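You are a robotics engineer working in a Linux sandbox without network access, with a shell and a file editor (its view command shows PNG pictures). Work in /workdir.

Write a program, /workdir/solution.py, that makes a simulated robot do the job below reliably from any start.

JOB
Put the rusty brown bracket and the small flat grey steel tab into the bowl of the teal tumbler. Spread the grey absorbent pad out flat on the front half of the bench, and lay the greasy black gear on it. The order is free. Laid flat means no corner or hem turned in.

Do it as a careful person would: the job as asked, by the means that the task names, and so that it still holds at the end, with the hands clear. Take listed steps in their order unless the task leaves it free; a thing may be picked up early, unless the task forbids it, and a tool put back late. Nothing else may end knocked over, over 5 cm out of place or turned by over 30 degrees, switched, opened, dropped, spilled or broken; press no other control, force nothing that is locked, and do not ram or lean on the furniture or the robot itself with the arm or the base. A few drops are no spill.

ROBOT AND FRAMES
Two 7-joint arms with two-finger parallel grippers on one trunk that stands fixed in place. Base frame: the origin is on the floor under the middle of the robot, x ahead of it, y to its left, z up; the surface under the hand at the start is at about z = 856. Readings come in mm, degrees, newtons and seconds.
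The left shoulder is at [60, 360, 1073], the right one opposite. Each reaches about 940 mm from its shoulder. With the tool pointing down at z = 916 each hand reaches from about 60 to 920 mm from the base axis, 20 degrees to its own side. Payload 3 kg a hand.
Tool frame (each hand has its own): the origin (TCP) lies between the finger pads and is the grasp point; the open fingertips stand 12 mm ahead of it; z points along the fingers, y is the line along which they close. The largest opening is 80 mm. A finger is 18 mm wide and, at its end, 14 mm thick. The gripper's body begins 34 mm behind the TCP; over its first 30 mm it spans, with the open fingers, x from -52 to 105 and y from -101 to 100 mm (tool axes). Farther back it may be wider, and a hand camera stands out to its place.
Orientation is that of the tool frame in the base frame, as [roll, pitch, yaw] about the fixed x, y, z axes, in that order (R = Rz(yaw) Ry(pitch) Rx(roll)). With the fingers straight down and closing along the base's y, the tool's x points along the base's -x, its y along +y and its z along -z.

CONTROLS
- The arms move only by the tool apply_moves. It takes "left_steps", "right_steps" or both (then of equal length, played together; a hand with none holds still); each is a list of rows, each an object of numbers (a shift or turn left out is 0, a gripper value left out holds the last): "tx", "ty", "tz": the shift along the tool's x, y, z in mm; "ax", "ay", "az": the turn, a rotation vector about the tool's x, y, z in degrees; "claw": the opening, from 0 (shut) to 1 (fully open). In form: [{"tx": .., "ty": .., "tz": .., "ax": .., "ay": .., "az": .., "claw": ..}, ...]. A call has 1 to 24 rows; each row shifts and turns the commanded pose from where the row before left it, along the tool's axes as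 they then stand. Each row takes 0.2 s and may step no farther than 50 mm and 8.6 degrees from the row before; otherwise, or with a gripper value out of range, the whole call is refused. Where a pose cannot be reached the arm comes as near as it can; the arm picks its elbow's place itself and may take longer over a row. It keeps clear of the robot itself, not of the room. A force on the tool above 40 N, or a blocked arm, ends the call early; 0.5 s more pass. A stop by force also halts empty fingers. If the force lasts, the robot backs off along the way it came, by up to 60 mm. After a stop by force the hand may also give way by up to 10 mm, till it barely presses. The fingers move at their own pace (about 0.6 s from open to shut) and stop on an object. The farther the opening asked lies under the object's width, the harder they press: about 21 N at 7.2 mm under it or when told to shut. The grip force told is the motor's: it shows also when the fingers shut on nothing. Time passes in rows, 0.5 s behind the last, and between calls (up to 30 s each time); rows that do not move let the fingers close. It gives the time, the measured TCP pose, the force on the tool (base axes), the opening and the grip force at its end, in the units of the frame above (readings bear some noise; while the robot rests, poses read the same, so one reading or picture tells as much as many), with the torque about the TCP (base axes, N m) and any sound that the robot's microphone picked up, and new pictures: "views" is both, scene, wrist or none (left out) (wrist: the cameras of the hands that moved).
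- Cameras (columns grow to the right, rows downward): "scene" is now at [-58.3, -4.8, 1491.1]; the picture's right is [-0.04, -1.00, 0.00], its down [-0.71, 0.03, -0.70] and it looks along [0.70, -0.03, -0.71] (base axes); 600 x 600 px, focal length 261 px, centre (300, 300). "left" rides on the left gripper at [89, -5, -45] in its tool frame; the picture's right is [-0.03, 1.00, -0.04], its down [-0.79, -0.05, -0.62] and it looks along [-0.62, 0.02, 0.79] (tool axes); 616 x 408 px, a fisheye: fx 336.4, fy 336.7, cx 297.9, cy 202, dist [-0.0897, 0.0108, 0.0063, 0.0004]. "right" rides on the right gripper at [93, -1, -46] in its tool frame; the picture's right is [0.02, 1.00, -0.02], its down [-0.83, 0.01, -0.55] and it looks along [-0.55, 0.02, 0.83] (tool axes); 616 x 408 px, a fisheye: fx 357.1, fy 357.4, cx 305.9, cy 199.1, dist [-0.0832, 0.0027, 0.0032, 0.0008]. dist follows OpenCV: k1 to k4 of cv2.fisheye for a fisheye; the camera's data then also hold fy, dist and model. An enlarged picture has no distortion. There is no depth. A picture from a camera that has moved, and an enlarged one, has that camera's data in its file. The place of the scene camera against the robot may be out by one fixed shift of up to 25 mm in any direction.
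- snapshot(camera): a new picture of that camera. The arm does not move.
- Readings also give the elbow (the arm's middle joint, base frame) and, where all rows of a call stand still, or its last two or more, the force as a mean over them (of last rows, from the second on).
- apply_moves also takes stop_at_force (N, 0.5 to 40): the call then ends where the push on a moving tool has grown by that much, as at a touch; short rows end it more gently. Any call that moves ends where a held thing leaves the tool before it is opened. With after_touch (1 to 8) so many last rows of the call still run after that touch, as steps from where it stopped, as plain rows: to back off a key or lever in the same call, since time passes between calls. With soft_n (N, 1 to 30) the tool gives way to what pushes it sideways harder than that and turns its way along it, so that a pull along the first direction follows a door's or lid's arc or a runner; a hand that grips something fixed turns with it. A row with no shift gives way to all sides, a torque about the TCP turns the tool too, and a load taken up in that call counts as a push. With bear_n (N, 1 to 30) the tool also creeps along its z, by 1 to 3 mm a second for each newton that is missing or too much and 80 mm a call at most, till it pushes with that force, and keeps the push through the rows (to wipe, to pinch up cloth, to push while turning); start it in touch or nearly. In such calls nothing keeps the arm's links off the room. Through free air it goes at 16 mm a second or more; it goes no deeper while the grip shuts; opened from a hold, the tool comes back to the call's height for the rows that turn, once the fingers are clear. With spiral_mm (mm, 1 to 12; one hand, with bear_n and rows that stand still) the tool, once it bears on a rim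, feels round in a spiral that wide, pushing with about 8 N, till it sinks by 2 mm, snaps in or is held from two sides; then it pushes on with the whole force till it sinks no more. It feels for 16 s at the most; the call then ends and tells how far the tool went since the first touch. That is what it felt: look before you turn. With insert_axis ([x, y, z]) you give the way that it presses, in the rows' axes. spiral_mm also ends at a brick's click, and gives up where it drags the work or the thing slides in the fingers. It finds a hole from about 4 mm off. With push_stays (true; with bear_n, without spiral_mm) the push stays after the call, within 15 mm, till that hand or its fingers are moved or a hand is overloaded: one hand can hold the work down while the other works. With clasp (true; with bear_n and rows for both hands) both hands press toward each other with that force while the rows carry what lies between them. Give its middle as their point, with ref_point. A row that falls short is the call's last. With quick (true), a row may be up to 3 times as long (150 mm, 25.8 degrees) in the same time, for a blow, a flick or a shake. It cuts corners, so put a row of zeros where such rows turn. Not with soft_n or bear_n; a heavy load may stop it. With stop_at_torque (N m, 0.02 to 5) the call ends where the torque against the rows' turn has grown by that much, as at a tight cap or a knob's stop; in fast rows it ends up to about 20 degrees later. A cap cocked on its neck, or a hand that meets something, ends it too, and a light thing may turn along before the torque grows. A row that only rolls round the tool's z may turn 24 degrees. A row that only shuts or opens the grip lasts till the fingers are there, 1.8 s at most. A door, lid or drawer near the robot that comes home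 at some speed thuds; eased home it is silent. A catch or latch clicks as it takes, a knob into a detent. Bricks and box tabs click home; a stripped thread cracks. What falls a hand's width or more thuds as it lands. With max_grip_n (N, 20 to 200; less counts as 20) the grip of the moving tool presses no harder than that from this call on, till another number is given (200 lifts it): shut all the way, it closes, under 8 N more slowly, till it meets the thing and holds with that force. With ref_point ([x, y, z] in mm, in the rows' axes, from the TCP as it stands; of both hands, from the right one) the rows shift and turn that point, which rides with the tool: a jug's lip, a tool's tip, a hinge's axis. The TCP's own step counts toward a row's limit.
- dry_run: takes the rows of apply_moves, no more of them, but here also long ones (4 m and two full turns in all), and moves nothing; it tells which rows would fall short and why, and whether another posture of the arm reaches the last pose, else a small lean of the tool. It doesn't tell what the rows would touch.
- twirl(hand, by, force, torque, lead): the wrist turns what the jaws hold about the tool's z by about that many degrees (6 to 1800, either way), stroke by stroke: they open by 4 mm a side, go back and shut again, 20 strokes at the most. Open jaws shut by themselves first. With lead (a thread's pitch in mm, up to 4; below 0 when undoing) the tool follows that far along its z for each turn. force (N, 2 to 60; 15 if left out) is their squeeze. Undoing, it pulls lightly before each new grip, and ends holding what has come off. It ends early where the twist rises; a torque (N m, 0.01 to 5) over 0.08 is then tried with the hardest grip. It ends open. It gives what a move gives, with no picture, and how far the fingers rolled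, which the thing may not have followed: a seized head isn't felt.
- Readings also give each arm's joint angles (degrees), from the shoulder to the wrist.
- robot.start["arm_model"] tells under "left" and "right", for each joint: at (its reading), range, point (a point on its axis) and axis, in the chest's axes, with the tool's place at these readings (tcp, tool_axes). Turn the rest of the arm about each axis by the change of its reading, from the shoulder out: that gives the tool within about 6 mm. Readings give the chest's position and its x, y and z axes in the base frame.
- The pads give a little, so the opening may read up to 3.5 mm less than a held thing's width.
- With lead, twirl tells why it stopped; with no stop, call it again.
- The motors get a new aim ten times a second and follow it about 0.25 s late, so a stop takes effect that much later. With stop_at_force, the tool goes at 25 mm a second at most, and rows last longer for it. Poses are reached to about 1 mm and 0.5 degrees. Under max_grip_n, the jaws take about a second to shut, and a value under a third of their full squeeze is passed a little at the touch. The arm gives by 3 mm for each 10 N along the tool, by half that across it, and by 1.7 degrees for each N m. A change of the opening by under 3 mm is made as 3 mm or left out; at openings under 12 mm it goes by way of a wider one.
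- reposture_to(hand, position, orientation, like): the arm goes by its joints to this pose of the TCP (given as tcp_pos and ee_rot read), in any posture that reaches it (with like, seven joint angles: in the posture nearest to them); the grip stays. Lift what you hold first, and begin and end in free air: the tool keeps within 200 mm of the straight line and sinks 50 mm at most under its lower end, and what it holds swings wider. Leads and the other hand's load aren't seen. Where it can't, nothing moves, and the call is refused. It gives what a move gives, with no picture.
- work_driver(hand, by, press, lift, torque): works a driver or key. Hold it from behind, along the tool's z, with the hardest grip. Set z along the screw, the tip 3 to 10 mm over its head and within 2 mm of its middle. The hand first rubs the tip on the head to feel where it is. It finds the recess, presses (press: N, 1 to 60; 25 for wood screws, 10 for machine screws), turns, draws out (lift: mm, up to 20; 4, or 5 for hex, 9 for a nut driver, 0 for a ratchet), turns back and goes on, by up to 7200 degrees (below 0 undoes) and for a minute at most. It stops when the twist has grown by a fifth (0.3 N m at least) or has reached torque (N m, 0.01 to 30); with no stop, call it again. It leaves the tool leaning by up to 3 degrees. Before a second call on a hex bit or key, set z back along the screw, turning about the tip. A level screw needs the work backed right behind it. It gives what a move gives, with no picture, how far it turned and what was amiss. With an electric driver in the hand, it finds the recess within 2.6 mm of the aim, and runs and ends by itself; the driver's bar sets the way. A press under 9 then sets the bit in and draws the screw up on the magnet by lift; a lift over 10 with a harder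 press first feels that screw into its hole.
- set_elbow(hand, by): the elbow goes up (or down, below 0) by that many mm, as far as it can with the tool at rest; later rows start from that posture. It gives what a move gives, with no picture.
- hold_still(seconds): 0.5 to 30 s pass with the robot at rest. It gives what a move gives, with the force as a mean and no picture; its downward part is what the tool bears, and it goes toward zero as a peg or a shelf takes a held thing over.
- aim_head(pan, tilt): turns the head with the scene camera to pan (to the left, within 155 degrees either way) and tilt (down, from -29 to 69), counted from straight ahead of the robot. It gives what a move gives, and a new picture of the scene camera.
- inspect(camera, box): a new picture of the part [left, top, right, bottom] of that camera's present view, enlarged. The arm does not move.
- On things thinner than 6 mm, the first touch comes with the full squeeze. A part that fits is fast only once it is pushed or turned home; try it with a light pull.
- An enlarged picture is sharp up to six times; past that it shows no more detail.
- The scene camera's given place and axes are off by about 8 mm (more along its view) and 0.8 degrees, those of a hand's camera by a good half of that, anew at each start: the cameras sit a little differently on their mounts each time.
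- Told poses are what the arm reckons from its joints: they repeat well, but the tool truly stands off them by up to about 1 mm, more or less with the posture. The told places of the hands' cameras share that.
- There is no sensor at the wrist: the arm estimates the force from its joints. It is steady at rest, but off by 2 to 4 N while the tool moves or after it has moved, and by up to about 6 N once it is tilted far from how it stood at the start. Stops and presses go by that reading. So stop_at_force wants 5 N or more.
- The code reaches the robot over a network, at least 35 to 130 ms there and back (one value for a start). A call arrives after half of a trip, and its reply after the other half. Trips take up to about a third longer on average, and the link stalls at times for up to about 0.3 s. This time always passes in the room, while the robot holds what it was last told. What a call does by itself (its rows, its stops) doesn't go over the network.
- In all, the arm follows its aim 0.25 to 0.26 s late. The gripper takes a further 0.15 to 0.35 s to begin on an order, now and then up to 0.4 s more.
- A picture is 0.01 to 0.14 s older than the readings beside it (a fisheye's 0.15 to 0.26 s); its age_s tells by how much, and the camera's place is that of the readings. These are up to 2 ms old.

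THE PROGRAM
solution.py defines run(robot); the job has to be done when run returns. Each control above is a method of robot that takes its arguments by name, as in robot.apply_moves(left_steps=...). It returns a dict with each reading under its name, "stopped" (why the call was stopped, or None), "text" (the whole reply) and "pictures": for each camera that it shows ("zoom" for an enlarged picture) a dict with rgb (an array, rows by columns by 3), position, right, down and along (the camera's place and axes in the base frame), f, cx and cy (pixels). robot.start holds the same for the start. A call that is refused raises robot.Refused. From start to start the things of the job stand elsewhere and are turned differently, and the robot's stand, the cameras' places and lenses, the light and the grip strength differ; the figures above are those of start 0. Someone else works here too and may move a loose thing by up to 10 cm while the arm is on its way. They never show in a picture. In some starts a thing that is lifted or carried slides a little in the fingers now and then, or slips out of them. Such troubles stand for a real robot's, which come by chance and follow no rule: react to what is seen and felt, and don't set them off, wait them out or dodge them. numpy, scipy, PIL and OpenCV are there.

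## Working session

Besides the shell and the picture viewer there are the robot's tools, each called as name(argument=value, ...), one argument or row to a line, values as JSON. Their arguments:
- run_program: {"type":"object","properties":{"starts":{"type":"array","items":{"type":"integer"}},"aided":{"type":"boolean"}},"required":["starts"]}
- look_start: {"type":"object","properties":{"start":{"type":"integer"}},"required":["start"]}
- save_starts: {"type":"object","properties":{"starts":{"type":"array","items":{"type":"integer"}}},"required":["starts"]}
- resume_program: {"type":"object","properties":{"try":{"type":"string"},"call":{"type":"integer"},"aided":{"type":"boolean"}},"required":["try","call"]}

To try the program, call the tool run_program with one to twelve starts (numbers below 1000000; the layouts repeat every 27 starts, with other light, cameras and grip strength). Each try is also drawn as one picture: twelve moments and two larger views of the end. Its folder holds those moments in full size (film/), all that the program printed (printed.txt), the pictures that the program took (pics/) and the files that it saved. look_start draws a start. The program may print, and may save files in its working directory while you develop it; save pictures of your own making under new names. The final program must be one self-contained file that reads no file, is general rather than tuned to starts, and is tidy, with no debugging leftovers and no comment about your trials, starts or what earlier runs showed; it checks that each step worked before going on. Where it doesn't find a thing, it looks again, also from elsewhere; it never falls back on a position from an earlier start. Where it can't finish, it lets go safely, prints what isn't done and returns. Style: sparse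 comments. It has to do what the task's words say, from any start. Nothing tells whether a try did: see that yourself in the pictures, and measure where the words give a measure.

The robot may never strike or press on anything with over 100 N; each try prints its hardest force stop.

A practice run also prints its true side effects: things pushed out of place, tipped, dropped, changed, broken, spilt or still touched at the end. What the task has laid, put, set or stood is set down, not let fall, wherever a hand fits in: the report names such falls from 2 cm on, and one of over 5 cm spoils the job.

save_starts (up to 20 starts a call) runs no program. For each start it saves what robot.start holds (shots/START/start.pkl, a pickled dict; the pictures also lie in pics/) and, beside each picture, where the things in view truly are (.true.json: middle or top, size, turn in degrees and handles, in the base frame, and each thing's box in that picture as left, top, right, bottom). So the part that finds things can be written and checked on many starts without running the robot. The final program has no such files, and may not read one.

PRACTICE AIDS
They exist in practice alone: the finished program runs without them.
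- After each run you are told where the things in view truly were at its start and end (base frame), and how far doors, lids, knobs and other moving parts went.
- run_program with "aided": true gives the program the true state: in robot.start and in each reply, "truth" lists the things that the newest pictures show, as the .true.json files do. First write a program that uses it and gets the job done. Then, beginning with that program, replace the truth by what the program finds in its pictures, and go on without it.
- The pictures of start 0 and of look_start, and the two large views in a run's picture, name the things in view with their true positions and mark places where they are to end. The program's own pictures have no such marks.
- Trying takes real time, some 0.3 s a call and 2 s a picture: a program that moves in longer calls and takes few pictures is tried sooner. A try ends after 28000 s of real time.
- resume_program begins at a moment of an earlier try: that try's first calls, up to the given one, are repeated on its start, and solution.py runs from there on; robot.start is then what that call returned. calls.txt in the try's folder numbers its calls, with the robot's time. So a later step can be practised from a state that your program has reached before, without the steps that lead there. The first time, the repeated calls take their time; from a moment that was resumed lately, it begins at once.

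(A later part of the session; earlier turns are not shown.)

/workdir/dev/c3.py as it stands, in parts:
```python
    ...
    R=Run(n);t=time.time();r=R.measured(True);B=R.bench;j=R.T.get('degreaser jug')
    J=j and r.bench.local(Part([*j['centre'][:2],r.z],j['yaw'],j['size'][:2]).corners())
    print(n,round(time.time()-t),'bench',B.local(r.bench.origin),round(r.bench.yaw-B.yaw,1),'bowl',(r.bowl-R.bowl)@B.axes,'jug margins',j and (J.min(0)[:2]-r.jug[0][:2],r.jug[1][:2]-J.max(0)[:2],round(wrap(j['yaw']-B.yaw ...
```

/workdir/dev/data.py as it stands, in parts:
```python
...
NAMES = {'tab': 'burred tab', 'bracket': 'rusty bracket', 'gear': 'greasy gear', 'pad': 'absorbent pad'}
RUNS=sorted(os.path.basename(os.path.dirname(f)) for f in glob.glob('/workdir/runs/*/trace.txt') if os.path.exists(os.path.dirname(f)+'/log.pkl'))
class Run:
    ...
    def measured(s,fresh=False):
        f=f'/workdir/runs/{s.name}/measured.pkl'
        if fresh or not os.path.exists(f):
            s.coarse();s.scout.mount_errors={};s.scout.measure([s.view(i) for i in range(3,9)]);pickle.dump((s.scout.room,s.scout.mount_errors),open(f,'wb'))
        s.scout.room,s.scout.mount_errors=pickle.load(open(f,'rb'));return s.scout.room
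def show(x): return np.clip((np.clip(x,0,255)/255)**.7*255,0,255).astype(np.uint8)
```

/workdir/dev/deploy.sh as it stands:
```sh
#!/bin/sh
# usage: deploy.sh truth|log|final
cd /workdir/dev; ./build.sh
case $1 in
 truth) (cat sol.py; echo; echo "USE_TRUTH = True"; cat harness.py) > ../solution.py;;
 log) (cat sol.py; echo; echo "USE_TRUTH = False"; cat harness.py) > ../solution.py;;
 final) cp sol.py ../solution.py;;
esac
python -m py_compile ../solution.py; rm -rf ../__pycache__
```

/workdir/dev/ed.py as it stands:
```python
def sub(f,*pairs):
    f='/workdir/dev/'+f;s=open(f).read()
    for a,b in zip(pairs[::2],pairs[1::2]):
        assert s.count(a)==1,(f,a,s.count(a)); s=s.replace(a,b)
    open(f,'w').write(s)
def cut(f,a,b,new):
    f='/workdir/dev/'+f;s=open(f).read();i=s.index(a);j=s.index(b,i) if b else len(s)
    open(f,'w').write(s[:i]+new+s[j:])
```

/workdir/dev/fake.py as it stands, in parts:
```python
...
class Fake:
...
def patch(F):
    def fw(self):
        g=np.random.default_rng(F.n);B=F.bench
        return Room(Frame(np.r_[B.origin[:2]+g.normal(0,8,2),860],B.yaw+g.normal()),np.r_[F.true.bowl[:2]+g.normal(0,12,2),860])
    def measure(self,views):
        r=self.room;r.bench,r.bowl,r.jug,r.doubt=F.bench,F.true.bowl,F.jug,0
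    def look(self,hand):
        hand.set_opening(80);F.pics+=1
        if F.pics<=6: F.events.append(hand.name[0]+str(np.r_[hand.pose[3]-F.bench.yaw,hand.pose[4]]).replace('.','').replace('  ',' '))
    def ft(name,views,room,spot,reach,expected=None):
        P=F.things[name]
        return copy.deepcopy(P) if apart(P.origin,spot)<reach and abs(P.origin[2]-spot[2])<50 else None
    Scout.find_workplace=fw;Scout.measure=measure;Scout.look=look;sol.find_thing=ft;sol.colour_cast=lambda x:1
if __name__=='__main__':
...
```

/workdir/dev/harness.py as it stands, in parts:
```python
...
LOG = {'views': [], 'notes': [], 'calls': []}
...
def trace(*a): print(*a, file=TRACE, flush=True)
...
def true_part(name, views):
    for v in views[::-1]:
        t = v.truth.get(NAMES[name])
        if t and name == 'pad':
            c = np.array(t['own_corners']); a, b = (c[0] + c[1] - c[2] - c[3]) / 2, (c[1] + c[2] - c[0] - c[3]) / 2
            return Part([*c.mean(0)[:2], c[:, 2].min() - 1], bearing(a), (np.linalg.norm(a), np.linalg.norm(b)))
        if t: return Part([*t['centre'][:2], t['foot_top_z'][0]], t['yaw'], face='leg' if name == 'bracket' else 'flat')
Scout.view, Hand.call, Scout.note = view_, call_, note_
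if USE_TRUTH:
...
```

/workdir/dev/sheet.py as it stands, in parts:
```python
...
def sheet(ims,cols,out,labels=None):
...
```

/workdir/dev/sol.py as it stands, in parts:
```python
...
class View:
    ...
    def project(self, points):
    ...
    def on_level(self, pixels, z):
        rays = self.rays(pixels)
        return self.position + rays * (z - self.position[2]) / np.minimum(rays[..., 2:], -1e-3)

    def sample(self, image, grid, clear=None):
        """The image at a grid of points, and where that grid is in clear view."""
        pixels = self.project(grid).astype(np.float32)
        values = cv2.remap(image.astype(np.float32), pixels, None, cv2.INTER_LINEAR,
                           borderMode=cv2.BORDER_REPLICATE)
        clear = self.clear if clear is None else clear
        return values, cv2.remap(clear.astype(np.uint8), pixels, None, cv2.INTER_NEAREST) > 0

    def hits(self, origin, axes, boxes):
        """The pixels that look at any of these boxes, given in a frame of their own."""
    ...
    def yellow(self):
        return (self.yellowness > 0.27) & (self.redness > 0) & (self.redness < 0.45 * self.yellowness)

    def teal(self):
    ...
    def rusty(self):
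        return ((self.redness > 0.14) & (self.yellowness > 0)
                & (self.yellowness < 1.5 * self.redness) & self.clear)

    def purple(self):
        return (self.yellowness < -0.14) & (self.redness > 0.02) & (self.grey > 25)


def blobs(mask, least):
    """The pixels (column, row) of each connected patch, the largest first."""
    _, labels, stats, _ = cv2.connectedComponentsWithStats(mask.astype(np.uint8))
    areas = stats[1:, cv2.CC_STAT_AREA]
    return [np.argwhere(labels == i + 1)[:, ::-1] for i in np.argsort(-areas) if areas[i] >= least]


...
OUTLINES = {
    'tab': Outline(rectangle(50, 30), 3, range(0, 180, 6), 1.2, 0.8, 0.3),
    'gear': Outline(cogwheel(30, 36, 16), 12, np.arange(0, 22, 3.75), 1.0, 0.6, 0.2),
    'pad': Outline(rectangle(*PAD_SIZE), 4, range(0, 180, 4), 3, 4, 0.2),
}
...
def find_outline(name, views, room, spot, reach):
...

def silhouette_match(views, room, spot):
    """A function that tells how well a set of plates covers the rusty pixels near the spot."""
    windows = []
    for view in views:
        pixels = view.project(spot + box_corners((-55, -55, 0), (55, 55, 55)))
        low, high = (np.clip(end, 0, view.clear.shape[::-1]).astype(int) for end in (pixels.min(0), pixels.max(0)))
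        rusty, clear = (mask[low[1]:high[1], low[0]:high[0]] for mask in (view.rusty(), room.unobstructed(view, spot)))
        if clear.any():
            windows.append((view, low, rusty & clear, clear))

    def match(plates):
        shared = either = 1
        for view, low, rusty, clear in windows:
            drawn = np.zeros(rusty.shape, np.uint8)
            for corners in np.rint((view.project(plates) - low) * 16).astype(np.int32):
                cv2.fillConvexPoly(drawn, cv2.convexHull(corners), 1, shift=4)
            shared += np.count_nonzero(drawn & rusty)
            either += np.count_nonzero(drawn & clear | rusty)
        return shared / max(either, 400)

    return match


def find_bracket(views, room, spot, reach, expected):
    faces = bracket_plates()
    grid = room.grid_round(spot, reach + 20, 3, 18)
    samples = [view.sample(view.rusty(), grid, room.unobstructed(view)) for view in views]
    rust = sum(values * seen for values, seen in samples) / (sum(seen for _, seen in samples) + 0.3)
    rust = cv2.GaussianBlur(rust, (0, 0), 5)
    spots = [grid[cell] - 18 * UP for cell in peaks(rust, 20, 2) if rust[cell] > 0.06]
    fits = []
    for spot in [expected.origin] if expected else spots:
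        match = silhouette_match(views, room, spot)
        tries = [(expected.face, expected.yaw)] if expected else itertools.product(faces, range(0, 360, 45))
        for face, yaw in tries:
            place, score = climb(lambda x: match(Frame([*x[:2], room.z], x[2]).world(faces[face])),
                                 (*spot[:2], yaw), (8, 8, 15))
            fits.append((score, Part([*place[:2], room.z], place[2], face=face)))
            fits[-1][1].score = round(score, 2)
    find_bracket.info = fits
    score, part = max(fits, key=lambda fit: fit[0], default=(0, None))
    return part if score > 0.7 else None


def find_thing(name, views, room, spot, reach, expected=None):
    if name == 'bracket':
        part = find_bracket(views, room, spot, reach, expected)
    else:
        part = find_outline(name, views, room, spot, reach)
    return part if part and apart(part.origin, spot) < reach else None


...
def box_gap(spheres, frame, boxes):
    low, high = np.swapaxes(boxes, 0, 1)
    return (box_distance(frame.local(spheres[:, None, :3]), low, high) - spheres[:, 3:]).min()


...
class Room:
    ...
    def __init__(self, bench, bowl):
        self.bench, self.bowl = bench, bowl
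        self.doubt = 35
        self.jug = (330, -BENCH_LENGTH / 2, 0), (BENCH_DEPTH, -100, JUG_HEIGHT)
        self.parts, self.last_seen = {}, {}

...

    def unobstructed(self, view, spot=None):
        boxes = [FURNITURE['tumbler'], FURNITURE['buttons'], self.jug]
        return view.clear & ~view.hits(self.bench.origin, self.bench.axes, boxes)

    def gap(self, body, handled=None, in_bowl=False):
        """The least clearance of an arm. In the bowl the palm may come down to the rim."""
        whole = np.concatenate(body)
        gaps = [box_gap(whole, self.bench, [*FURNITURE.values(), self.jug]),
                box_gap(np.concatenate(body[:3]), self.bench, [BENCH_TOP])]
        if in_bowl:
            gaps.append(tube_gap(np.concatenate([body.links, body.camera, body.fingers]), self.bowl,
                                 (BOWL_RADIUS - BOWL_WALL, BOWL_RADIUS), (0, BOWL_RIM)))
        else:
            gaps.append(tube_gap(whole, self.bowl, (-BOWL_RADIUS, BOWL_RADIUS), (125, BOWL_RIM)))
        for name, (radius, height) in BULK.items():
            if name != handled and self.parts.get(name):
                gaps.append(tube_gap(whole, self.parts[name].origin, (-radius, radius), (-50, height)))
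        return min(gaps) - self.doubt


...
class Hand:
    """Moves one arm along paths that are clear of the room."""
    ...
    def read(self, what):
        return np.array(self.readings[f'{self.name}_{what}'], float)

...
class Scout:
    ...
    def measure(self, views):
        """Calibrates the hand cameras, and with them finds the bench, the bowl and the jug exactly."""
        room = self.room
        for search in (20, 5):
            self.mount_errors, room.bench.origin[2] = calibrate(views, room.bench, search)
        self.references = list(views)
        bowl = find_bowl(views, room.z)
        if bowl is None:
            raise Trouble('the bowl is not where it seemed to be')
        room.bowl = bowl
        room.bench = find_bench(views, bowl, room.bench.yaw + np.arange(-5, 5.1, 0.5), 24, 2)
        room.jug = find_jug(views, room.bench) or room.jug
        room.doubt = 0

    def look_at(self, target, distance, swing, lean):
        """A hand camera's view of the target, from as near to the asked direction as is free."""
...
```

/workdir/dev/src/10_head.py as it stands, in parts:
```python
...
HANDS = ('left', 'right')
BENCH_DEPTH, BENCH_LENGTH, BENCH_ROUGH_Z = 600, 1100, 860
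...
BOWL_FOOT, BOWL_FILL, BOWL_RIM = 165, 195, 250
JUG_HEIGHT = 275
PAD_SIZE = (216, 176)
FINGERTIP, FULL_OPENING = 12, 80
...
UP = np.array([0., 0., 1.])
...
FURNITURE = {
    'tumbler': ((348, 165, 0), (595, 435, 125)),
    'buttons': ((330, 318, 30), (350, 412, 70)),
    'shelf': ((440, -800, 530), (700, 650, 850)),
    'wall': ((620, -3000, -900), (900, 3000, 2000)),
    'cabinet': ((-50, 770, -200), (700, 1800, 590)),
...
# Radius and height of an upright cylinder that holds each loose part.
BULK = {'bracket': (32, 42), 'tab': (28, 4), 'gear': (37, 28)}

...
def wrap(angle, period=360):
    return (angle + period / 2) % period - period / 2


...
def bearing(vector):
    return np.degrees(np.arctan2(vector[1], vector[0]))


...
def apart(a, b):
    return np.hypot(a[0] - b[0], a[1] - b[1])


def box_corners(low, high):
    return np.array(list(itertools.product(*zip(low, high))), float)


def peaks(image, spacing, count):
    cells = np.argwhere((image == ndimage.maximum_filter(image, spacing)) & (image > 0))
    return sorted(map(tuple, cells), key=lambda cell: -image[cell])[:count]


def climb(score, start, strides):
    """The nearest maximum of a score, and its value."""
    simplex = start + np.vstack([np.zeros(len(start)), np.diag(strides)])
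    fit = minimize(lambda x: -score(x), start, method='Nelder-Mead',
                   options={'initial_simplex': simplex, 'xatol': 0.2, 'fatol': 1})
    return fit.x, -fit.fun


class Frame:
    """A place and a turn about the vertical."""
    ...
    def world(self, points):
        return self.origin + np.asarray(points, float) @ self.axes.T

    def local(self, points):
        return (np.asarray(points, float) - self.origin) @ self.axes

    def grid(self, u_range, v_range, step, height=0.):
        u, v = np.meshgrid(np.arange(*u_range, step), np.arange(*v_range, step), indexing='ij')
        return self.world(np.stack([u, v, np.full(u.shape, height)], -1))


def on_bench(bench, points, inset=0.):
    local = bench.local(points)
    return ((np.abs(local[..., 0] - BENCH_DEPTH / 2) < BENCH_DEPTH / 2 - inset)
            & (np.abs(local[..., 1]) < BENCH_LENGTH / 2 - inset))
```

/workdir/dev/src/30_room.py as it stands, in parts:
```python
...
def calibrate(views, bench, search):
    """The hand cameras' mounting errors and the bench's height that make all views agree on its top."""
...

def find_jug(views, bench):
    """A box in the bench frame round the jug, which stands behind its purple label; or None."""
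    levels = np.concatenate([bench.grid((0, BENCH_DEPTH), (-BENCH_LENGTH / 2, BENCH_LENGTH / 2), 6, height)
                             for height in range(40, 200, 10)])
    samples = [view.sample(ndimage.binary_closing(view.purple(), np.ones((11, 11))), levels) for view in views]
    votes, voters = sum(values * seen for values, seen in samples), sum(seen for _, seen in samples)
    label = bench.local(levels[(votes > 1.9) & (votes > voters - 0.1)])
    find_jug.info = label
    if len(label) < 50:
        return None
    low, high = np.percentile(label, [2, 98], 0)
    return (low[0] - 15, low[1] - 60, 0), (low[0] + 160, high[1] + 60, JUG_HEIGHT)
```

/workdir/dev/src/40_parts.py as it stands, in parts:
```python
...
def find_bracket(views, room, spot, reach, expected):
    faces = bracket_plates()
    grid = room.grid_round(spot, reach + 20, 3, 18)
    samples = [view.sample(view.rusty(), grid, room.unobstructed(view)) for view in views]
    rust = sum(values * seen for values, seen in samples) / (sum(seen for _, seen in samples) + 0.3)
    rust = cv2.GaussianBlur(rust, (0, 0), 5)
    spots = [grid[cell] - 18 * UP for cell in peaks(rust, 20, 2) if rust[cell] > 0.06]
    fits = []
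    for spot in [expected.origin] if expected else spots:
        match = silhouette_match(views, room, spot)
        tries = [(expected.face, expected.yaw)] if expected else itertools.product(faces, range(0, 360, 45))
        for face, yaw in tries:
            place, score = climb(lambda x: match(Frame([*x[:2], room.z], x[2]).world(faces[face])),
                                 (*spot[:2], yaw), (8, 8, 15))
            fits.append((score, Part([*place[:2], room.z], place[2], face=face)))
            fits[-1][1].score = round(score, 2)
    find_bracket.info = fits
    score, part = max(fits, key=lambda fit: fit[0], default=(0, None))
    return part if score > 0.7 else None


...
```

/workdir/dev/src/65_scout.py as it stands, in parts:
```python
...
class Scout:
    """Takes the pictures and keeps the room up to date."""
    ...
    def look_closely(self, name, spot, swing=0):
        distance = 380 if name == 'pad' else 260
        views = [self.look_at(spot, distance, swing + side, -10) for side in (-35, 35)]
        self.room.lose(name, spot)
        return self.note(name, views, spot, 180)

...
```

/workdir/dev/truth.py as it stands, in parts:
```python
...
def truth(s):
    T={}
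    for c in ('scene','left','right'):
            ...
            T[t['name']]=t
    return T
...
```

View /workdir/dev/a.png

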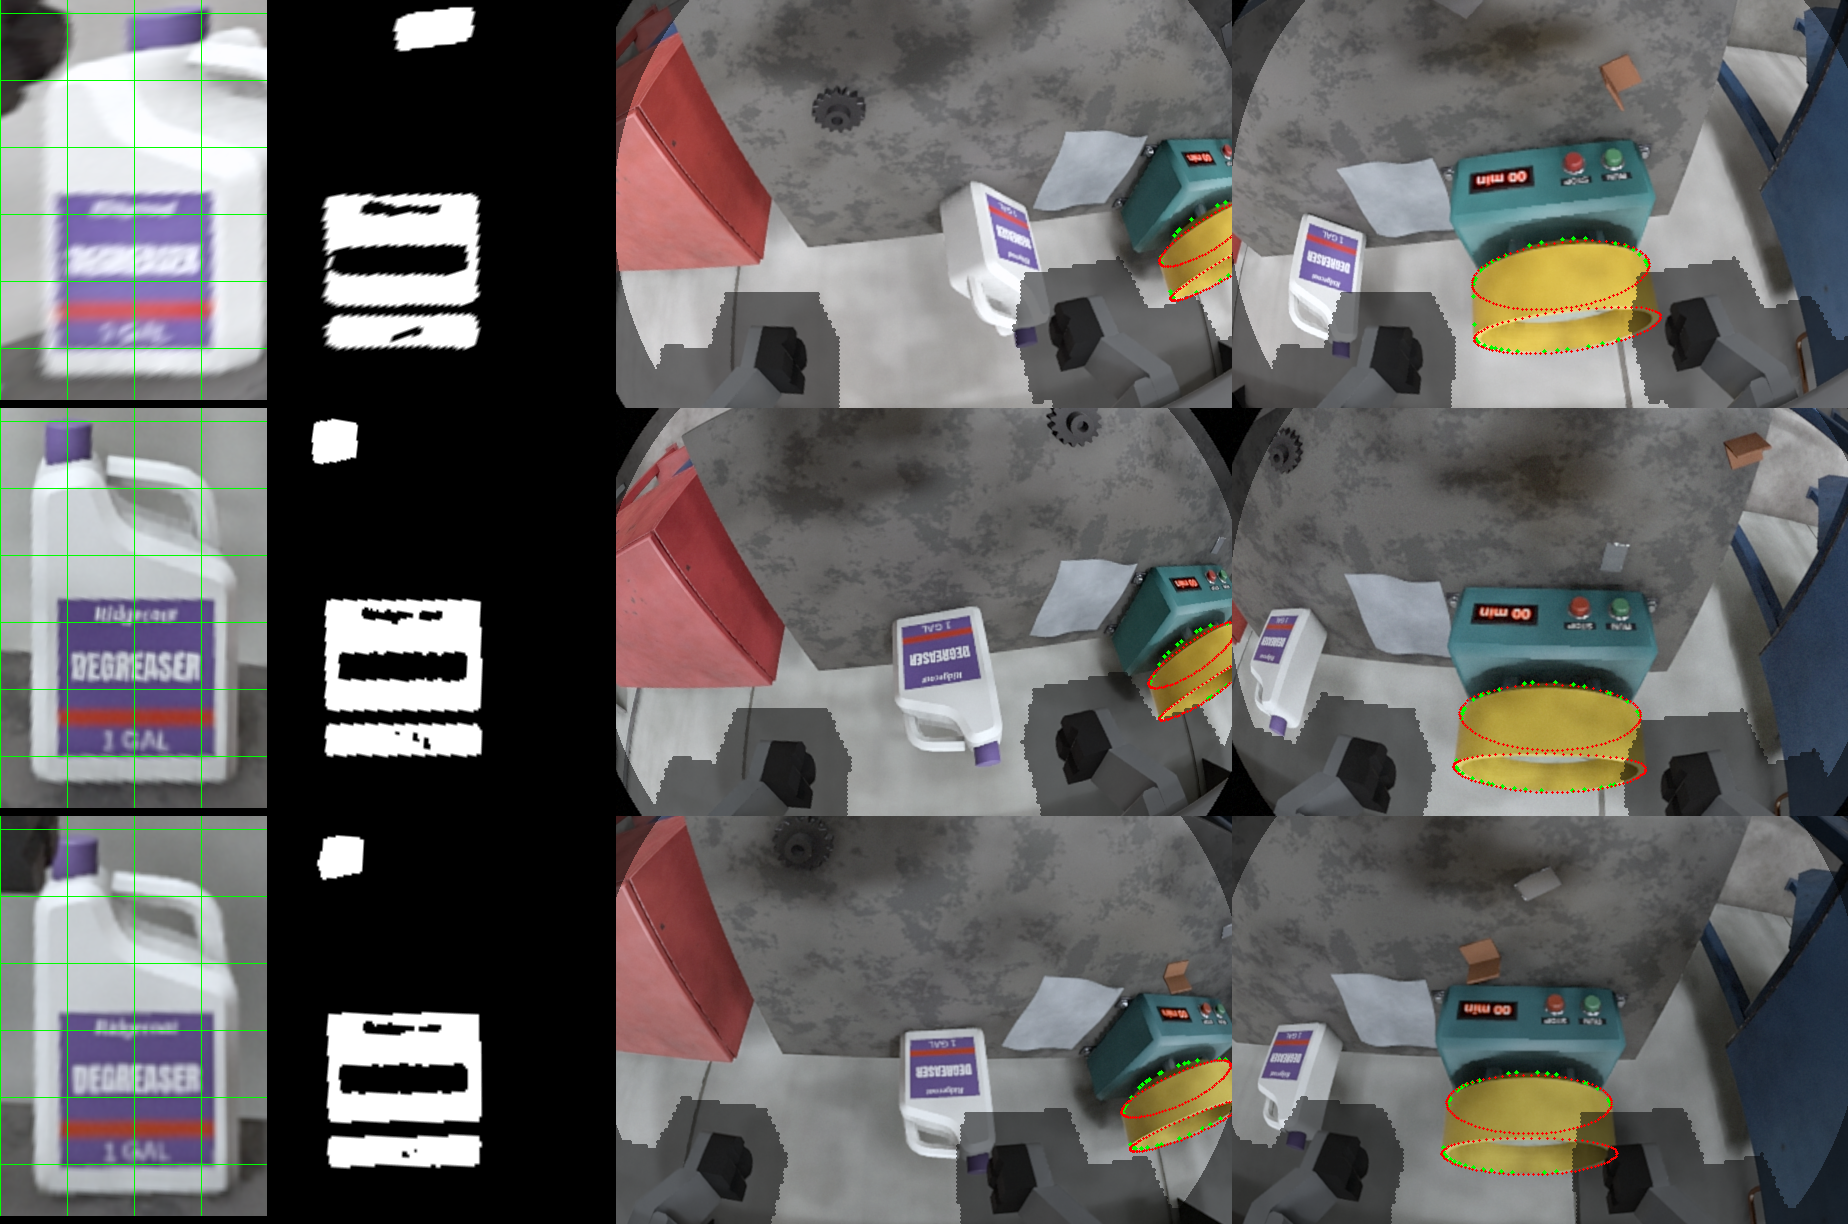

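```bash
cd /workdir/dev && export PYTHONDONTWRITEBYTECODE=1 && cat > /tmp/e.py <<'E'
import sys;sys.path.insert(0,'/workdir/dev')
from ed import *
cut('src/40_parts.py',"def silhouette_match","def find_bracket","")
sub('src/40_parts.py',"""    samples = [view.sample(view.rusty(), grid, room.unobstructed(view)) for view in views]
""","""    sights = [(view, view.rusty(), room.unobstructed(view)) for view in views]
    samples = [view.sample(rusty, grid, clear) for view, rusty, clear in sights]
""","silhouette_match(views, room, spot)","silhouette_match(sights, spot, 55)")
s=open('/workdir/dev/src/20_view.py').read()
s+='''def silhouette_match(sights, spot, extent):
    """A function that tells how well some convex bodies cover the marked pixels round the spot."""
    windows = []
    for view, marked, clear in sights:
        pixels = view.project(spot + box_corners((-1, -1, 0), (1, 1, 1)) * extent)
        low, high = np.clip([pixels.min(0), pixels.max(0)], 0, clear.shape[::-1]).astype(int)
        window = np.s_[low[1]:high[1], low[0]:high[0]]
        if clear[window].any():
            windows.append((view, low, (marked & clear)[window], clear[window]))

    def match(bodies):
        shared = either = 0
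        for view, low, marked, clear in windows:
            drawn = np.zeros(marked.shape, np.uint8)
            for corners in np.rint((view.project(bodies) - low) * 16).astype(np.int32):
                cv2.fillConvexPoly(drawn, cv2.convexHull(corners), 1, shift=4)
            shared += np.count_nonzero(drawn & marked)
            either += np.count_nonzero(drawn & clear | marked)
        return shared / max(either, 400)

    return match


'''
open('/workdir/dev/src/20_view.py','w').write(s)
sub('src/20_view.py',"""        return (self.yellowness > 0.27) & (self.redness > 0) & (self.redness < 0.45 * self.yellowness)
""","""        sure = (self.yellowness > 0.27) & (self.redness > 0) & (self.redness < 0.45 * self.yellowness)
        strength = cv2.blur(self.rgb[..., 1] - self.rgb[..., 2], (3, 3))
        return ndimage.maximum_filter(sure, 5) & (strength > ndimage.maximum_filter(strength, 7) / 2)
""","""        return (self.yellowness < -0.14) & (self.redness > 0.02) & (self.grey > 25)
""","""        purple = (self.yellowness < -0.14) & (self.redness > 0.02) & (self.grey > 25)
        return ndimage.binary_closing(purple, np.ones((15, 15)))
""")
cut('src/30_room.py',"def find_jug",None,'''def find_jug(views, bench):
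    """The frame at the foot of the jug's purple label, with x pointing into the jug; or None."""
    sights = [(view, view.purple(), view.clear) for view in views]
    patches = [(len(pixels), view.on_level(pixels.mean(0), bench.origin[2] + 75) - 75 * UP)
               for view, purple, clear in sights for pixels in blobs(purple & clear, 300)]
    for _, spot in sorted(patches, key=lambda patch: -patch[0]):
        if on_bench(bench, spot):
            match = silhouette_match(sights, spot, 150)
            place, score = climb(lambda x: match(Frame([*x[:2], spot[2]], x[2]).world([box_corners(*JUG_LABEL)])),
                                 (*spot[:2], bench.yaw), (20, 20, 20))
            find_jug.info = score
            if score > 0.6:
                return Frame([*place[:2], spot[2]], place[2])
    return None


''')
sub('src/10_head.py',"JUG_HEIGHT = 275\n","JUG, JUG_LABEL = ((-8, -86, 0), (108, 86, 280)), ((0, -58, 18), (0, 58, 135))\n")
sub('src/50_arm.py',"self.jug = (330, -BENCH_LENGTH / 2, 0), (BENCH_DEPTH, -100, JUG_HEIGHT)","self.jug = bench, [((330, -BENCH_LENGTH / 2, 0), (BENCH_DEPTH, -100, 280))]",
"box_gap(whole, self.bench, [*FURNITURE.values(), self.jug]),","box_gap(whole, self.bench, list(FURNITURE.values())), box_gap(whole, *self.jug),")
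cut('src/50_arm.py',"    def unobstructed","    def gap",'''    def unobstructed(self, view):
        clear = view.clear
        for frame, boxes in (self.jug, (self.bench, [FURNITURE['tumbler'], FURNITURE['buttons']])):
            clear = clear & ~view.hits(frame.origin, frame.axes, boxes)
        return clear

''')
sub('src/65_scout.py',"""        room.jug = find_jug(views, room.bench) or room.jug
""","""        jug = find_jug(views, room.bench)
        if jug:
            room.jug = jug, [JUG]
""")
sub('c3.py',"r.bench.local(Part","r.jug[0].local(Part","r.jug[0][:2],r.jug[1][:2]","JUG[0][:2],JUG[1][:2]","len(find_jug.info)","round(find_jug.info,2)")
E
python /tmp/e.py; ./build.sh; timeout 500 python c3.py
cat > c4.py <<'E'
"""Replays every logged note with the present finders."""
import sol,time,sys
from data import *
np.set_printoptions(precision=2)
names=sys.argv[1].split(',');quiet=os.environ.get('Q')
def true(name,V):
    for v in V[::-1]:
        t=v.truth.get(NAMES[name])
        if t and name=='pad':
            c=np.array(t['own_corners']);return c.mean(0),bearing(c[0]+c[1]-c[2]-c[3]),t
        if t: return np.array([*t['centre'][:2],t['foot_top_z'][0]]),t['yaw'],t
    return None,None,None
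for n in sys.argv[2:] or RUNS:
    R=Run(n);r=R.measured();last=None
    for N in R.notes:
        name=N['name']
        if name not in names or N['spot'][2]>r.z+100: continue
        V=[R.view(i) for i in N['views']];c,yaw,t=true(name,V)
        e=None
        if N['expected'] and name=='bracket': e=last
        t0=time.time();p=find_thing(name,V,r,N['spot'],N['reach'],e);dt=time.time()-t0
        if name=='bracket' and p: last=p
        should=c is not None and apart(c,N['spot'])<N['reach'] and c[2]<r.z+100
        if name=='bracket':
            F=sorted(find_bracket.info,key=lambda f:-f[0]);alt=[f for f in F if f[1].face!=F[0][1].face or abs(wrap(f[1].yaw-F[0][1].yaw))>20]
            info=[(round(f[0],2),f[1].face) for f in F[:1]+alt[:1]]
        else:
            F=sorted(find_outline.info,key=lambda f:-f[2]);info=np.array([f[2] for f in F]),F[0][3] if F else ''
        err=p and c is not None and (round(apart(p.origin,c),1),round(wrap(p.yaw-yaw,{'gear':22.5}.get(name,180))))
        bad=bool(p)!=should or (p and (not err or err[0]>(8 if name=='pad' else 3)))
        if bad or not quiet: print('BAD' if bad else '   ',n,name,N['views'],N['reach'],f'{dt:.1f}s',should,err and (float(err[0]),err[1]),p and p.face,*info,flush=True)
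E
cat > /tmp/e.py <<'E'
import sys;sys.path.insert(0,'/workdir/dev')
from ed import *
sub('data.py',"s.scout.measure([s.view(i) for i in range(3,9)]);pickle.dump","s.scout.measure([s.view(i) for i in range(3,9)]);s.late();pickle.dump","def show(x)","""    def late(s):
        sc=s.scout
        for h in HANDS:
            I=[i for i,d in enumerate(s.log['views']) if i>8 and d['camera']==h][:max(0,3-sum(v.camera==h for v in sc.references))]
            if I: sc.references+=[s.view(i) for i in I];sc.mount_errors=calibrate(sc.references,sc.room.bench,12)[0]
def show(x)""")
E
python /tmp/e.py; timeout 200 python c3.py >/dev/null; (timeout 400 python c4.py tab,gear > /tmp/o1 2>&1 & timeout 400 python c4.py pad,bracket > /tmp/o2 2>&1; wait); sort -k2,2 -s /tmp/o1; sort -k2,2 -s /tmp/o2
```

```text
008_start23 6 bench [-0.8  0.3 -1.2] -0.4 bowl [-0.5 -1.2 -1.2] jug margins (array([-4. , -4.2]), array([19.8, 18.8]), -136) 0.81
008_start3 7 bench [-1.9  2.  -1.4] -0.2 bowl [ 5.7  1.2 -1.4] jug margins (array([-9.1, 11.3]), array([24.2,  1. ]), -84) 0.89
008_start7 8 bench [-0.5 -3.2 -0.3] 0.3 bowl [ 1.2  1.2 -0.3] jug margins (array([-9.3, 10.4]), array([26.3,  4.4]), -83) 0.87
BAD 008_start3 gear [33, 34] 300 0.4s True (3.3, 5) flat [0.28 0.1  0.1  0.08] [0.48 0.14 0.56 0.53]
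BAD 008_start7 gear [3, 4, 5, 6, 7, 8] 1100 1.2s True None None [0.16 0.09 0.08 0.07] [0.27 0.1  0.13 0.37]
    008_start23 gear [3, 4, 5, 6, 7, 8] 1100 1.5s True (0.7, 3) flat [0.29 0.07 0.06 0.06] [0.29 0.18 0.29 0.82]
    008_start23 gear [15, 16] 300 0.5s False None None [0.15 0.12 0.09 0.08] [0.17 0.14 0.17 0.15]
    008_start23 gear [20] 14 0.0s True (2.3, 3) flat [0.54] [0.92 0.52 0.48 0.49]
    008_start23 gear [21, 22] 180 0.3s True (0.8, 3) flat [0.4  0.1  0.09 0.09] [0.84 0.32 0.33 0.48]
    008_start23 gear [23] 14 0.0s True (1.7, 3) flat [0.55] [0.9  0.58 0.48 0.5 ]
    008_start23 gear [24, 25] 180 0.3s True (1.4, 3) flat [0.45 0.11 0.07 0.07] [0.42 0.43 0.52 0.53]
    008_start3 gear [3, 4, 5, 6, 7, 8] 1100 1.5s True (1.0, 3) flat [0.38 0.11 0.11 0.04] [0.52 0.51 0.33 0.4 ]
    008_start3 gear [30, 31] 300 0.4s True (1.8, 3) flat [0.38 0.11 0.1  0.08] [0.44 0.28 0.65 0.56]
    008_start3 gear [32] 14 0.0s True (2.6, 2) flat [0.34] [0.66 0.27 0.21 0.73]
    008_start3 gear [35] 14 0.0s True (2.1, 2) flat [0.33] [0.73 0.33 0.18 0.65]
    008_start3 gear [36, 37] 180 0.2s True (1.5, 4) flat [0.29 0.1  0.08 0.06] [0.24 0.34 0.37 0.42]
    008_start3 gear [41] 14 0.0s True (2.7, 2) flat [0.29] [0.42 0.45 0.17 0.64]
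    008_start3 gear [42, 43] 180 0.3s True (1.6, 3) flat [0.59 0.12 0.08 0.08] [0.61 0.52 0.69 0.78]
    008_start7 gear [18, 19] 300 0.4s False None None [0.09 0.08 0.08 0.08] [ 0.12  0.48 -0.    0.1 ]
    008_start7 gear [26, 27] 300 0.4s False None None [0.1  0.09 0.09 0.08] [0.19 0.2  0.09 0.07]
    008_start7 gear [28, 29] 300 0.4s False None None [0.13 0.1  0.09 0.08] [0.16 0.12 0.12 0.16]
    008_start7 gear [39, 40] 300 0.4s False None None [0.1  0.1  0.09 0.07] [0.06 0.19 0.17 0.13]
    008_start7 gear [41, 42] 300 0.4s False None None [0.11 0.1  0.1  0.09] [0.22 0.2  0.11 0.07]
    008_start7 gear [43, 44] 300 0.4s False None None [0.11 0.08 0.08 0.06] [0.14 0.09 0.11 0.19]
    008_start23 tab [3, 4, 5, 6, 7, 8] 1100 2.2s True (0.7, 0) flat [0.65 0.28 0.27 0.24] [0.79 0.6  0.56 1.01]
    008_start23 tab [11, 12] 180 0.6s True (0.5, 0) flat [0.71 0.22 0.21 0.13] [0.9  0.81 0.6  0.92]
    008_start23 tab [13] 14 0.1s True (0.9, -1) flat [0.9] [0.92 0.99 0.86 1.02]
    008_start3 tab [3, 4, 5, 6, 7, 8] 1100 2.0s True (2.7, -1) flat [0.65 0.33 0.21 0.18] [0.54 0.95 0.59 0.92]
    008_start3 tab [19, 20] 180 0.5s True (0.7, 0) flat [0.7  0.28 0.23 0.14] [0.52 1.05 0.92 1.04]
    008_start3 tab [21] 14 0.1s True (0.3, 0) flat [0.67] [0.51 1.   0.84 1.  ]
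    008_start3 tab [22, 23] 180 0.5s True (1.4, 0) flat [0.8  0.23 0.23 0.13] [0.95 1.02 0.68 1.05]
    008_start3 tab [24] 14 0.1s True (0.7, 0) flat [0.6] [0.89 1.02 0.37 1.  ]
    008_start3 tab [26, 27] 180 0.5s True (1.0, 1) flat [0.72 0.22 0.21 0.2 ] [0.96 1.04 0.54 1.06]
    008_start3 tab [28] 14 0.1s True (0.6, 0) flat [0.73] [1.   1.01 0.56 1.04]
    008_start7 tab [3, 4, 5, 6, 7, 8] 1100 1.9s True (2.6, 0) flat [0.7  0.33 0.3  0.21] [0.67 0.93 0.61 0.96]
    008_start7 tab [16] 14 0.1s True (1.1, 1) flat [0.41] [0.94 1.02 0.07 1.01]
BAD 008_start23 bracket [3, 4, 5, 6, 7, 8] 1100 0.6s True None None (np.float64(0.28), 'leg') (np.float64(0.25), 'end')
BAD 008_start23 pad [17] 120 0.2s True None None [0.16] [0.59 0.28 0.   0.39]
    008_start23 bracket [9] 14 0.2s True (0.8, 0) leg (np.float64(0.97), 'leg') (np.float64(0.75), 'end')
    008_start3 bracket [3, 4, 5, 6, 7, 8] 1100 0.6s True (2.6, -3) leg (np.float64(0.87), 'leg') (np.float64(0.7), 'end')
    008_start3 bracket [9] 14 0.0s False None None (np.float64(0.97), 'leg')
    008_start3 bracket [10, 11] 180 0.2s True (0.5, 0) leg (np.float64(0.97), 'leg') (np.float64(0.69), 'leg')
    008_start3 bracket [12] 14 0.0s True (1.5, 0) leg (np.float64(0.97), 'leg')
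    008_start3 bracket [13, 14] 180 0.2s True (0.4, -9) end (np.float64(0.96), 'end') (np.float64(0.65), 'leg')
    008_start3 bracket [15] 14 0.0s True (0.9, -9) end (np.float64(0.97), 'end')
    008_start3 bracket [16, 17] 180 0.3s True (0.8, -36) end (np.float64(0.9), 'end') (np.float64(0.48), 'end')
    008_start3 bracket [18] 14 0.0s True (1.8, -34) end (np.float64(0.98), 'end')
    008_start3 bracket [44, 45] 180 0.3s True (0.5, -5) end (np.float64(0.9), 'end') (np.float64(0.5), 'end')
    008_start3 bracket [46] 14 0.0s True (2.9, -6) end (np.float64(0.98), 'end')
    008_start3 bracket [47, 48] 180 0.3s True (1.0, 57) end (np.float64(0.93), 'end') (np.float64(0.54), 'end')
    008_start3 bracket [49] 14 0.0s True (1.5, 57) end (np.float64(0.98), 'end')
    008_start3 bracket [50, 51] 180 0.2s True (0.7, -5) end (np.float64(0.91), 'end') (np.float64(0.43), 'leg')
    008_start3 bracket [52] 14 0.0s True (0.9, -5) end (np.float64(0.98), 'end')
    008_start7 bracket [3, 4, 5, 6, 7, 8] 1100 0.7s True (2.0, 3) leg (np.float64(0.9), 'leg') (np.float64(0.71), 'leg')
    008_start7 bracket [9] 14 0.0s True (1.4, 0) leg (np.float64(0.97), 'leg')
    008_start7 bracket [10, 11] 180 0.2s True (2.8, 0) leg (np.float64(0.9), 'leg') (np.float64(0.8), 'leg')
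    008_start7 bracket [12] 14 0.0s True (0.3, -1) leg (np.float64(0.96), 'leg')
    008_start7 bracket [13, 14] 180 0.2s True (1.0, -1) leg (np.float64(0.94), 'leg') (np.float64(0.76), 'leg')
    008_start7 bracket [15] 14 0.0s True (0.7, -1) leg (np.float64(0.97), 'leg')
    008_start7 bracket [30, 31] 180 0.2s True (1.4, 0) leg (np.float64(0.93), 'leg') (np.float64(0.76), 'leg')
    008_start7 bracket [32] 14 0.0s True (1.0, -1) leg (np.float64(0.97), 'leg')
    008_start7 bracket [33, 34] 180 0.3s True (0.6, -1) leg (np.float64(0.94), 'leg') (np.float64(0.76), 'leg')
    008_start7 bracket [35] 14 0.0s True (0.0, -1) leg (np.float64(0.96), 'leg')
    008_start7 bracket [36, 37] 180 0.2s True (0.9, -1) leg (np.float64(0.94), 'leg') (np.float64(0.76), 'leg')
    008_start7 bracket [38] 14 0.0s True (1.1, -1) leg (np.float64(0.96), 'leg')
    008_start23 pad [3, 4, 5, 6, 7, 8] 1100 0.5s True (4.4, -1) flat [0.52 0.19 0.17 0.13] [0.66 0.65 0.45 0.6 ]
    008_start23 pad [15, 16] 150 0.2s True (3.9, -1) flat [0.59] [0.6  0.7  0.57 0.63]
    008_start23 pad [18, 19] 180 0.3s True (4.0, -1) flat [0.36 0.08 0.06] [0.31 0.52 0.41 0.42]
    008_start23 pad [24, 25] 180 0.3s True (3.7, 0) flat [0.42 0.11 0.06] [0.38 0.53 0.49 0.43]
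    008_start3 pad [3, 4, 5, 6, 7, 8] 1100 0.5s True (4.6, -1) flat [0.54 0.22 0.17 0.15] [0.65 0.63 0.48 0.62]
    008_start3 pad [30, 31] 150 0.2s True (4.2, -1) flat [0.55 0.16 0.09] [0.64 0.67 0.5  0.6 ]
    008_start3 pad [33, 34] 150 0.2s True (3.0, -1) flat [0.57 0.1 ] [0.65 0.74 0.51 0.66]
    008_start3 pad [38] 120 0.2s True (3.2, 1) flat [0.46] [0.54 0.6  0.39 0.61]
    008_start3 pad [39, 40] 180 0.3s True (2.2, -1) flat [0.43 0.14 0.07 0.03] [0.36 0.51 0.55 0.58]
    008_start3 pad [42, 43] 180 0.3s True (2.6, 0) flat [0.49 0.15 0.09 0.07] [0.44 0.53 0.64 0.58]
    008_start7 pad [3, 4, 5, 6, 7, 8] 1100 0.5s True (6.0, -1) flat [0.47 0.17 0.14 0.13] [0.62 0.61 0.4  0.55]
    008_start7 pad [18, 19] 150 0.2s True (5.7, -1) flat [0.57] [0.65 0.74 0.5  0.66]
    008_start7 pad [20] 120 0.2s True (5.8, -1) flat [0.36 0.1 ] [0.56 0.45 0.26 0.57]
    008_start7 pad [21, 22] 180 0.3s False None None [0.13 0.1  0.01] [0.   0.36 0.17 0.51]
    008_start7 pad [23, 24, 25] 450 0.4s True (6.1, -1) flat [0.45 0.2  0.12 0.11] [0.54 0.73 0.34 0.65]
    008_start7 pad [26, 27] 150 0.2s True (5.9, -1) flat [0.48 0.18] [0.56 0.74 0.37 0.65]
    008_start7 pad [28, 29] 150 0.2s True (5.6, -1) flat [0.48 0.18] [0.56 0.75 0.37 0.66]
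    008_start7 pad [39, 40] 150 0.2s True (4.9, -1) flat [0.47] [0.55 0.75 0.36 0.66]
    008_start7 pad [41, 42] 150 0.2s True (6.5, -1) flat [0.48 0.18] [0.55 0.74 0.38 0.65]
    008_start7 pad [43, 44] 150 0.2s True (5.5, -1) flat [0.48] [0.55 0.74 0.38 0.66]
```

```bash
cd /workdir/dev && export PYTHONDONTWRITEBYTECODE=1 && cat > /tmp/q.py <<'E'
import sys;sys.path.insert(0,'/workdir/dev')
from data import *
from collections import Counter
C=Counter();P={k:[] for k in NAMES}
for s in os.listdir('/workdir/shots'):
    T=lib.truth(int(s));o,Rm=lib.frame(int(s));B=Frame(o+Rm@[-160,0,0],bearing(Rm[:,0]))
    for k,m in NAMES.items():
        t=T.get(m)
        if not t: continue
        P[k].append(B.local(t['centre']))
        if k=='pad':
            c=np.array(t['own_corners']);C[k,round(np.linalg.norm(c[0]-c[1])/3)*3,round(np.linalg.norm(c[1]-c[2])/3)*3,t['lies_open']]+=1
        else: C[k,tuple(t['size']),t['tilt']]+=1
print(C)
for k in P: print(k,np.min(P[k],0),np.max(P[k],0))
# mean tooth profile
ims=[]
for n,I in (('008_start23',(24,25)),('008_start3',(42,43))):
    R=Run(n);r=R.measured()
    for i in I:
        v=R.view(i);t=v.truth['greasy gear'];p=find_thing('gear',[v],r,np.array(t['centre']),20)
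        g=Frame(p.origin,p.yaw).grid((-45,45),(-45,45),1/5,13);im=show(v.sample(v.rgb,g)[0]*1.3)
        for q in OUTLINES['gear'].points.ravel(): cv2.circle(im,(int(225+5*q.imag),int(225+5*q.real)),1,(0,255,0),-1)
        ims.append(im)
lib.sheet(ims,4,'/workdir/dev/a.png')
E
python /tmp/q.py
```

```text
Counter({('tab', (50.0, 30.0, 3.0), 0): 60, ('bracket', (50.0, 40.0, 40.0), 0): 60, ('gear', (72.0, 72.0, 28.0), 0): 60, ('pad', 177, 216, 1.0): 31, ('pad', 174, 216, 1.0): 29})
tab [ 31.9 102.3   1. ] [302.6 463.8   2. ]
bracket [30.2 76.8 20. ] [278.4 518.8  20. ]
gear [  30.9 -492.8   14. ] [290.1 -73.5  14. ]
pad [436.6  30.4   1. ] [438.4  33.    2. ]
```

View /workdir/dev/a.png

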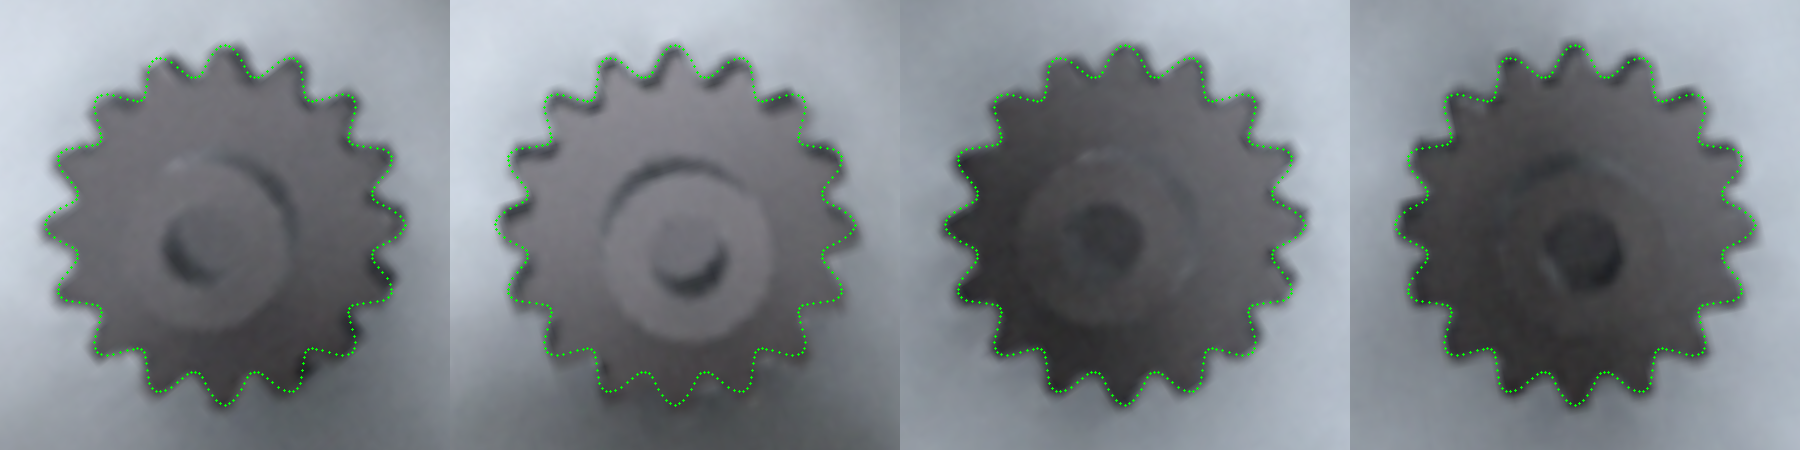

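```bash
cd /workdir/dev && export PYTHONDONTWRITEBYTECODE=1 && cat > /tmp/e.py <<'E'
import sys;sys.path.insert(0,'/workdir/dev')
from ed import *
sub('src/40_parts.py',"""    rust = cv2.GaussianBlur(rust, (0, 0), 5)
    spots = [grid[cell] - 18 * UP for cell in peaks(rust, 20, 2) if rust[cell] > 0.06]
""","""    rust = cv2.GaussianBlur(rust * on_bench(room.bench, grid), (0, 0), 5)
    spots = [grid[cell] - 18 * UP for cell in peaks(rust, 30, 4) if rust[cell] > 0.06]
""")
sub('src/10_head.py',"((-8, -86, 0), (108, 86, 280))","((-22, -92, 0), (100, 92, 280))","'bracket': (32, 42)","'bracket': (32, 46)")
sub('src/65_scout.py',"swing + side, -10) for side in (-35, 35)","swing + side, -5) for side in (-40, 40)")
sub('harness.py',"Scout.view, Hand.call, Scout.note = view_, call_, note_","""_bowl, _measure = find_in_bowl, Scout.measure
def find_in_bowl(name, view, room):
    part = _bowl(name, view, room); t = true_part(name, [view]); LOG.setdefault('bowl', []).append((name, view.id))
    trace('   bowl', name, view.id, part and room.bench.local(part.origin), 'TRUE', t and room.bench.local(t.origin))
    return part
def measure2(self, views):
    _measure(self, views); r = self.room
    trace('   measured', r.bench.origin, r.bench.yaw, r.bench.local(r.bowl), r.bench.local(r.jug[0].origin), self.mount_errors)
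Scout.view, Hand.call, Scout.note, Scout.measure = view_, call_, note_, measure2""")
sub('fake.py',"sol.find_thing=ft;","sol.find_thing=ft;sol.find_in_bowl=lambda n,v,r:ft(n,v,r,r.bowl+UP*195,120);")
E
python /tmp/e.py; ./deploy.sh log; timeout 100 python fake.py 0 8
```

```text
0 The job is done.
    cpu 2 sim 149 calls 66 pics 18 q3 34 gap 9 r[-49  0] r[ 1 20] r[ 51 -15] l[-49  0] l[ 1 20] l[ 51 -15] l:bracket4/0 > 16[-48. -24.] l:tab29/0 > 16[-44.  51.] ^ r:gear32/0 > 0
8 The job is done.
    cpu 3 sim 142 calls 64 pics 18 q3 28 gap 9 r[-51 -0] r[-1 20] r[ 49 -15] r[-51  0] r[-1 20] r[ 49 -15] r:bracket4/0 > 41[-41.  23.] r:tab29/0 > 46[-34. -49.] r:gear32/0 > 0
```

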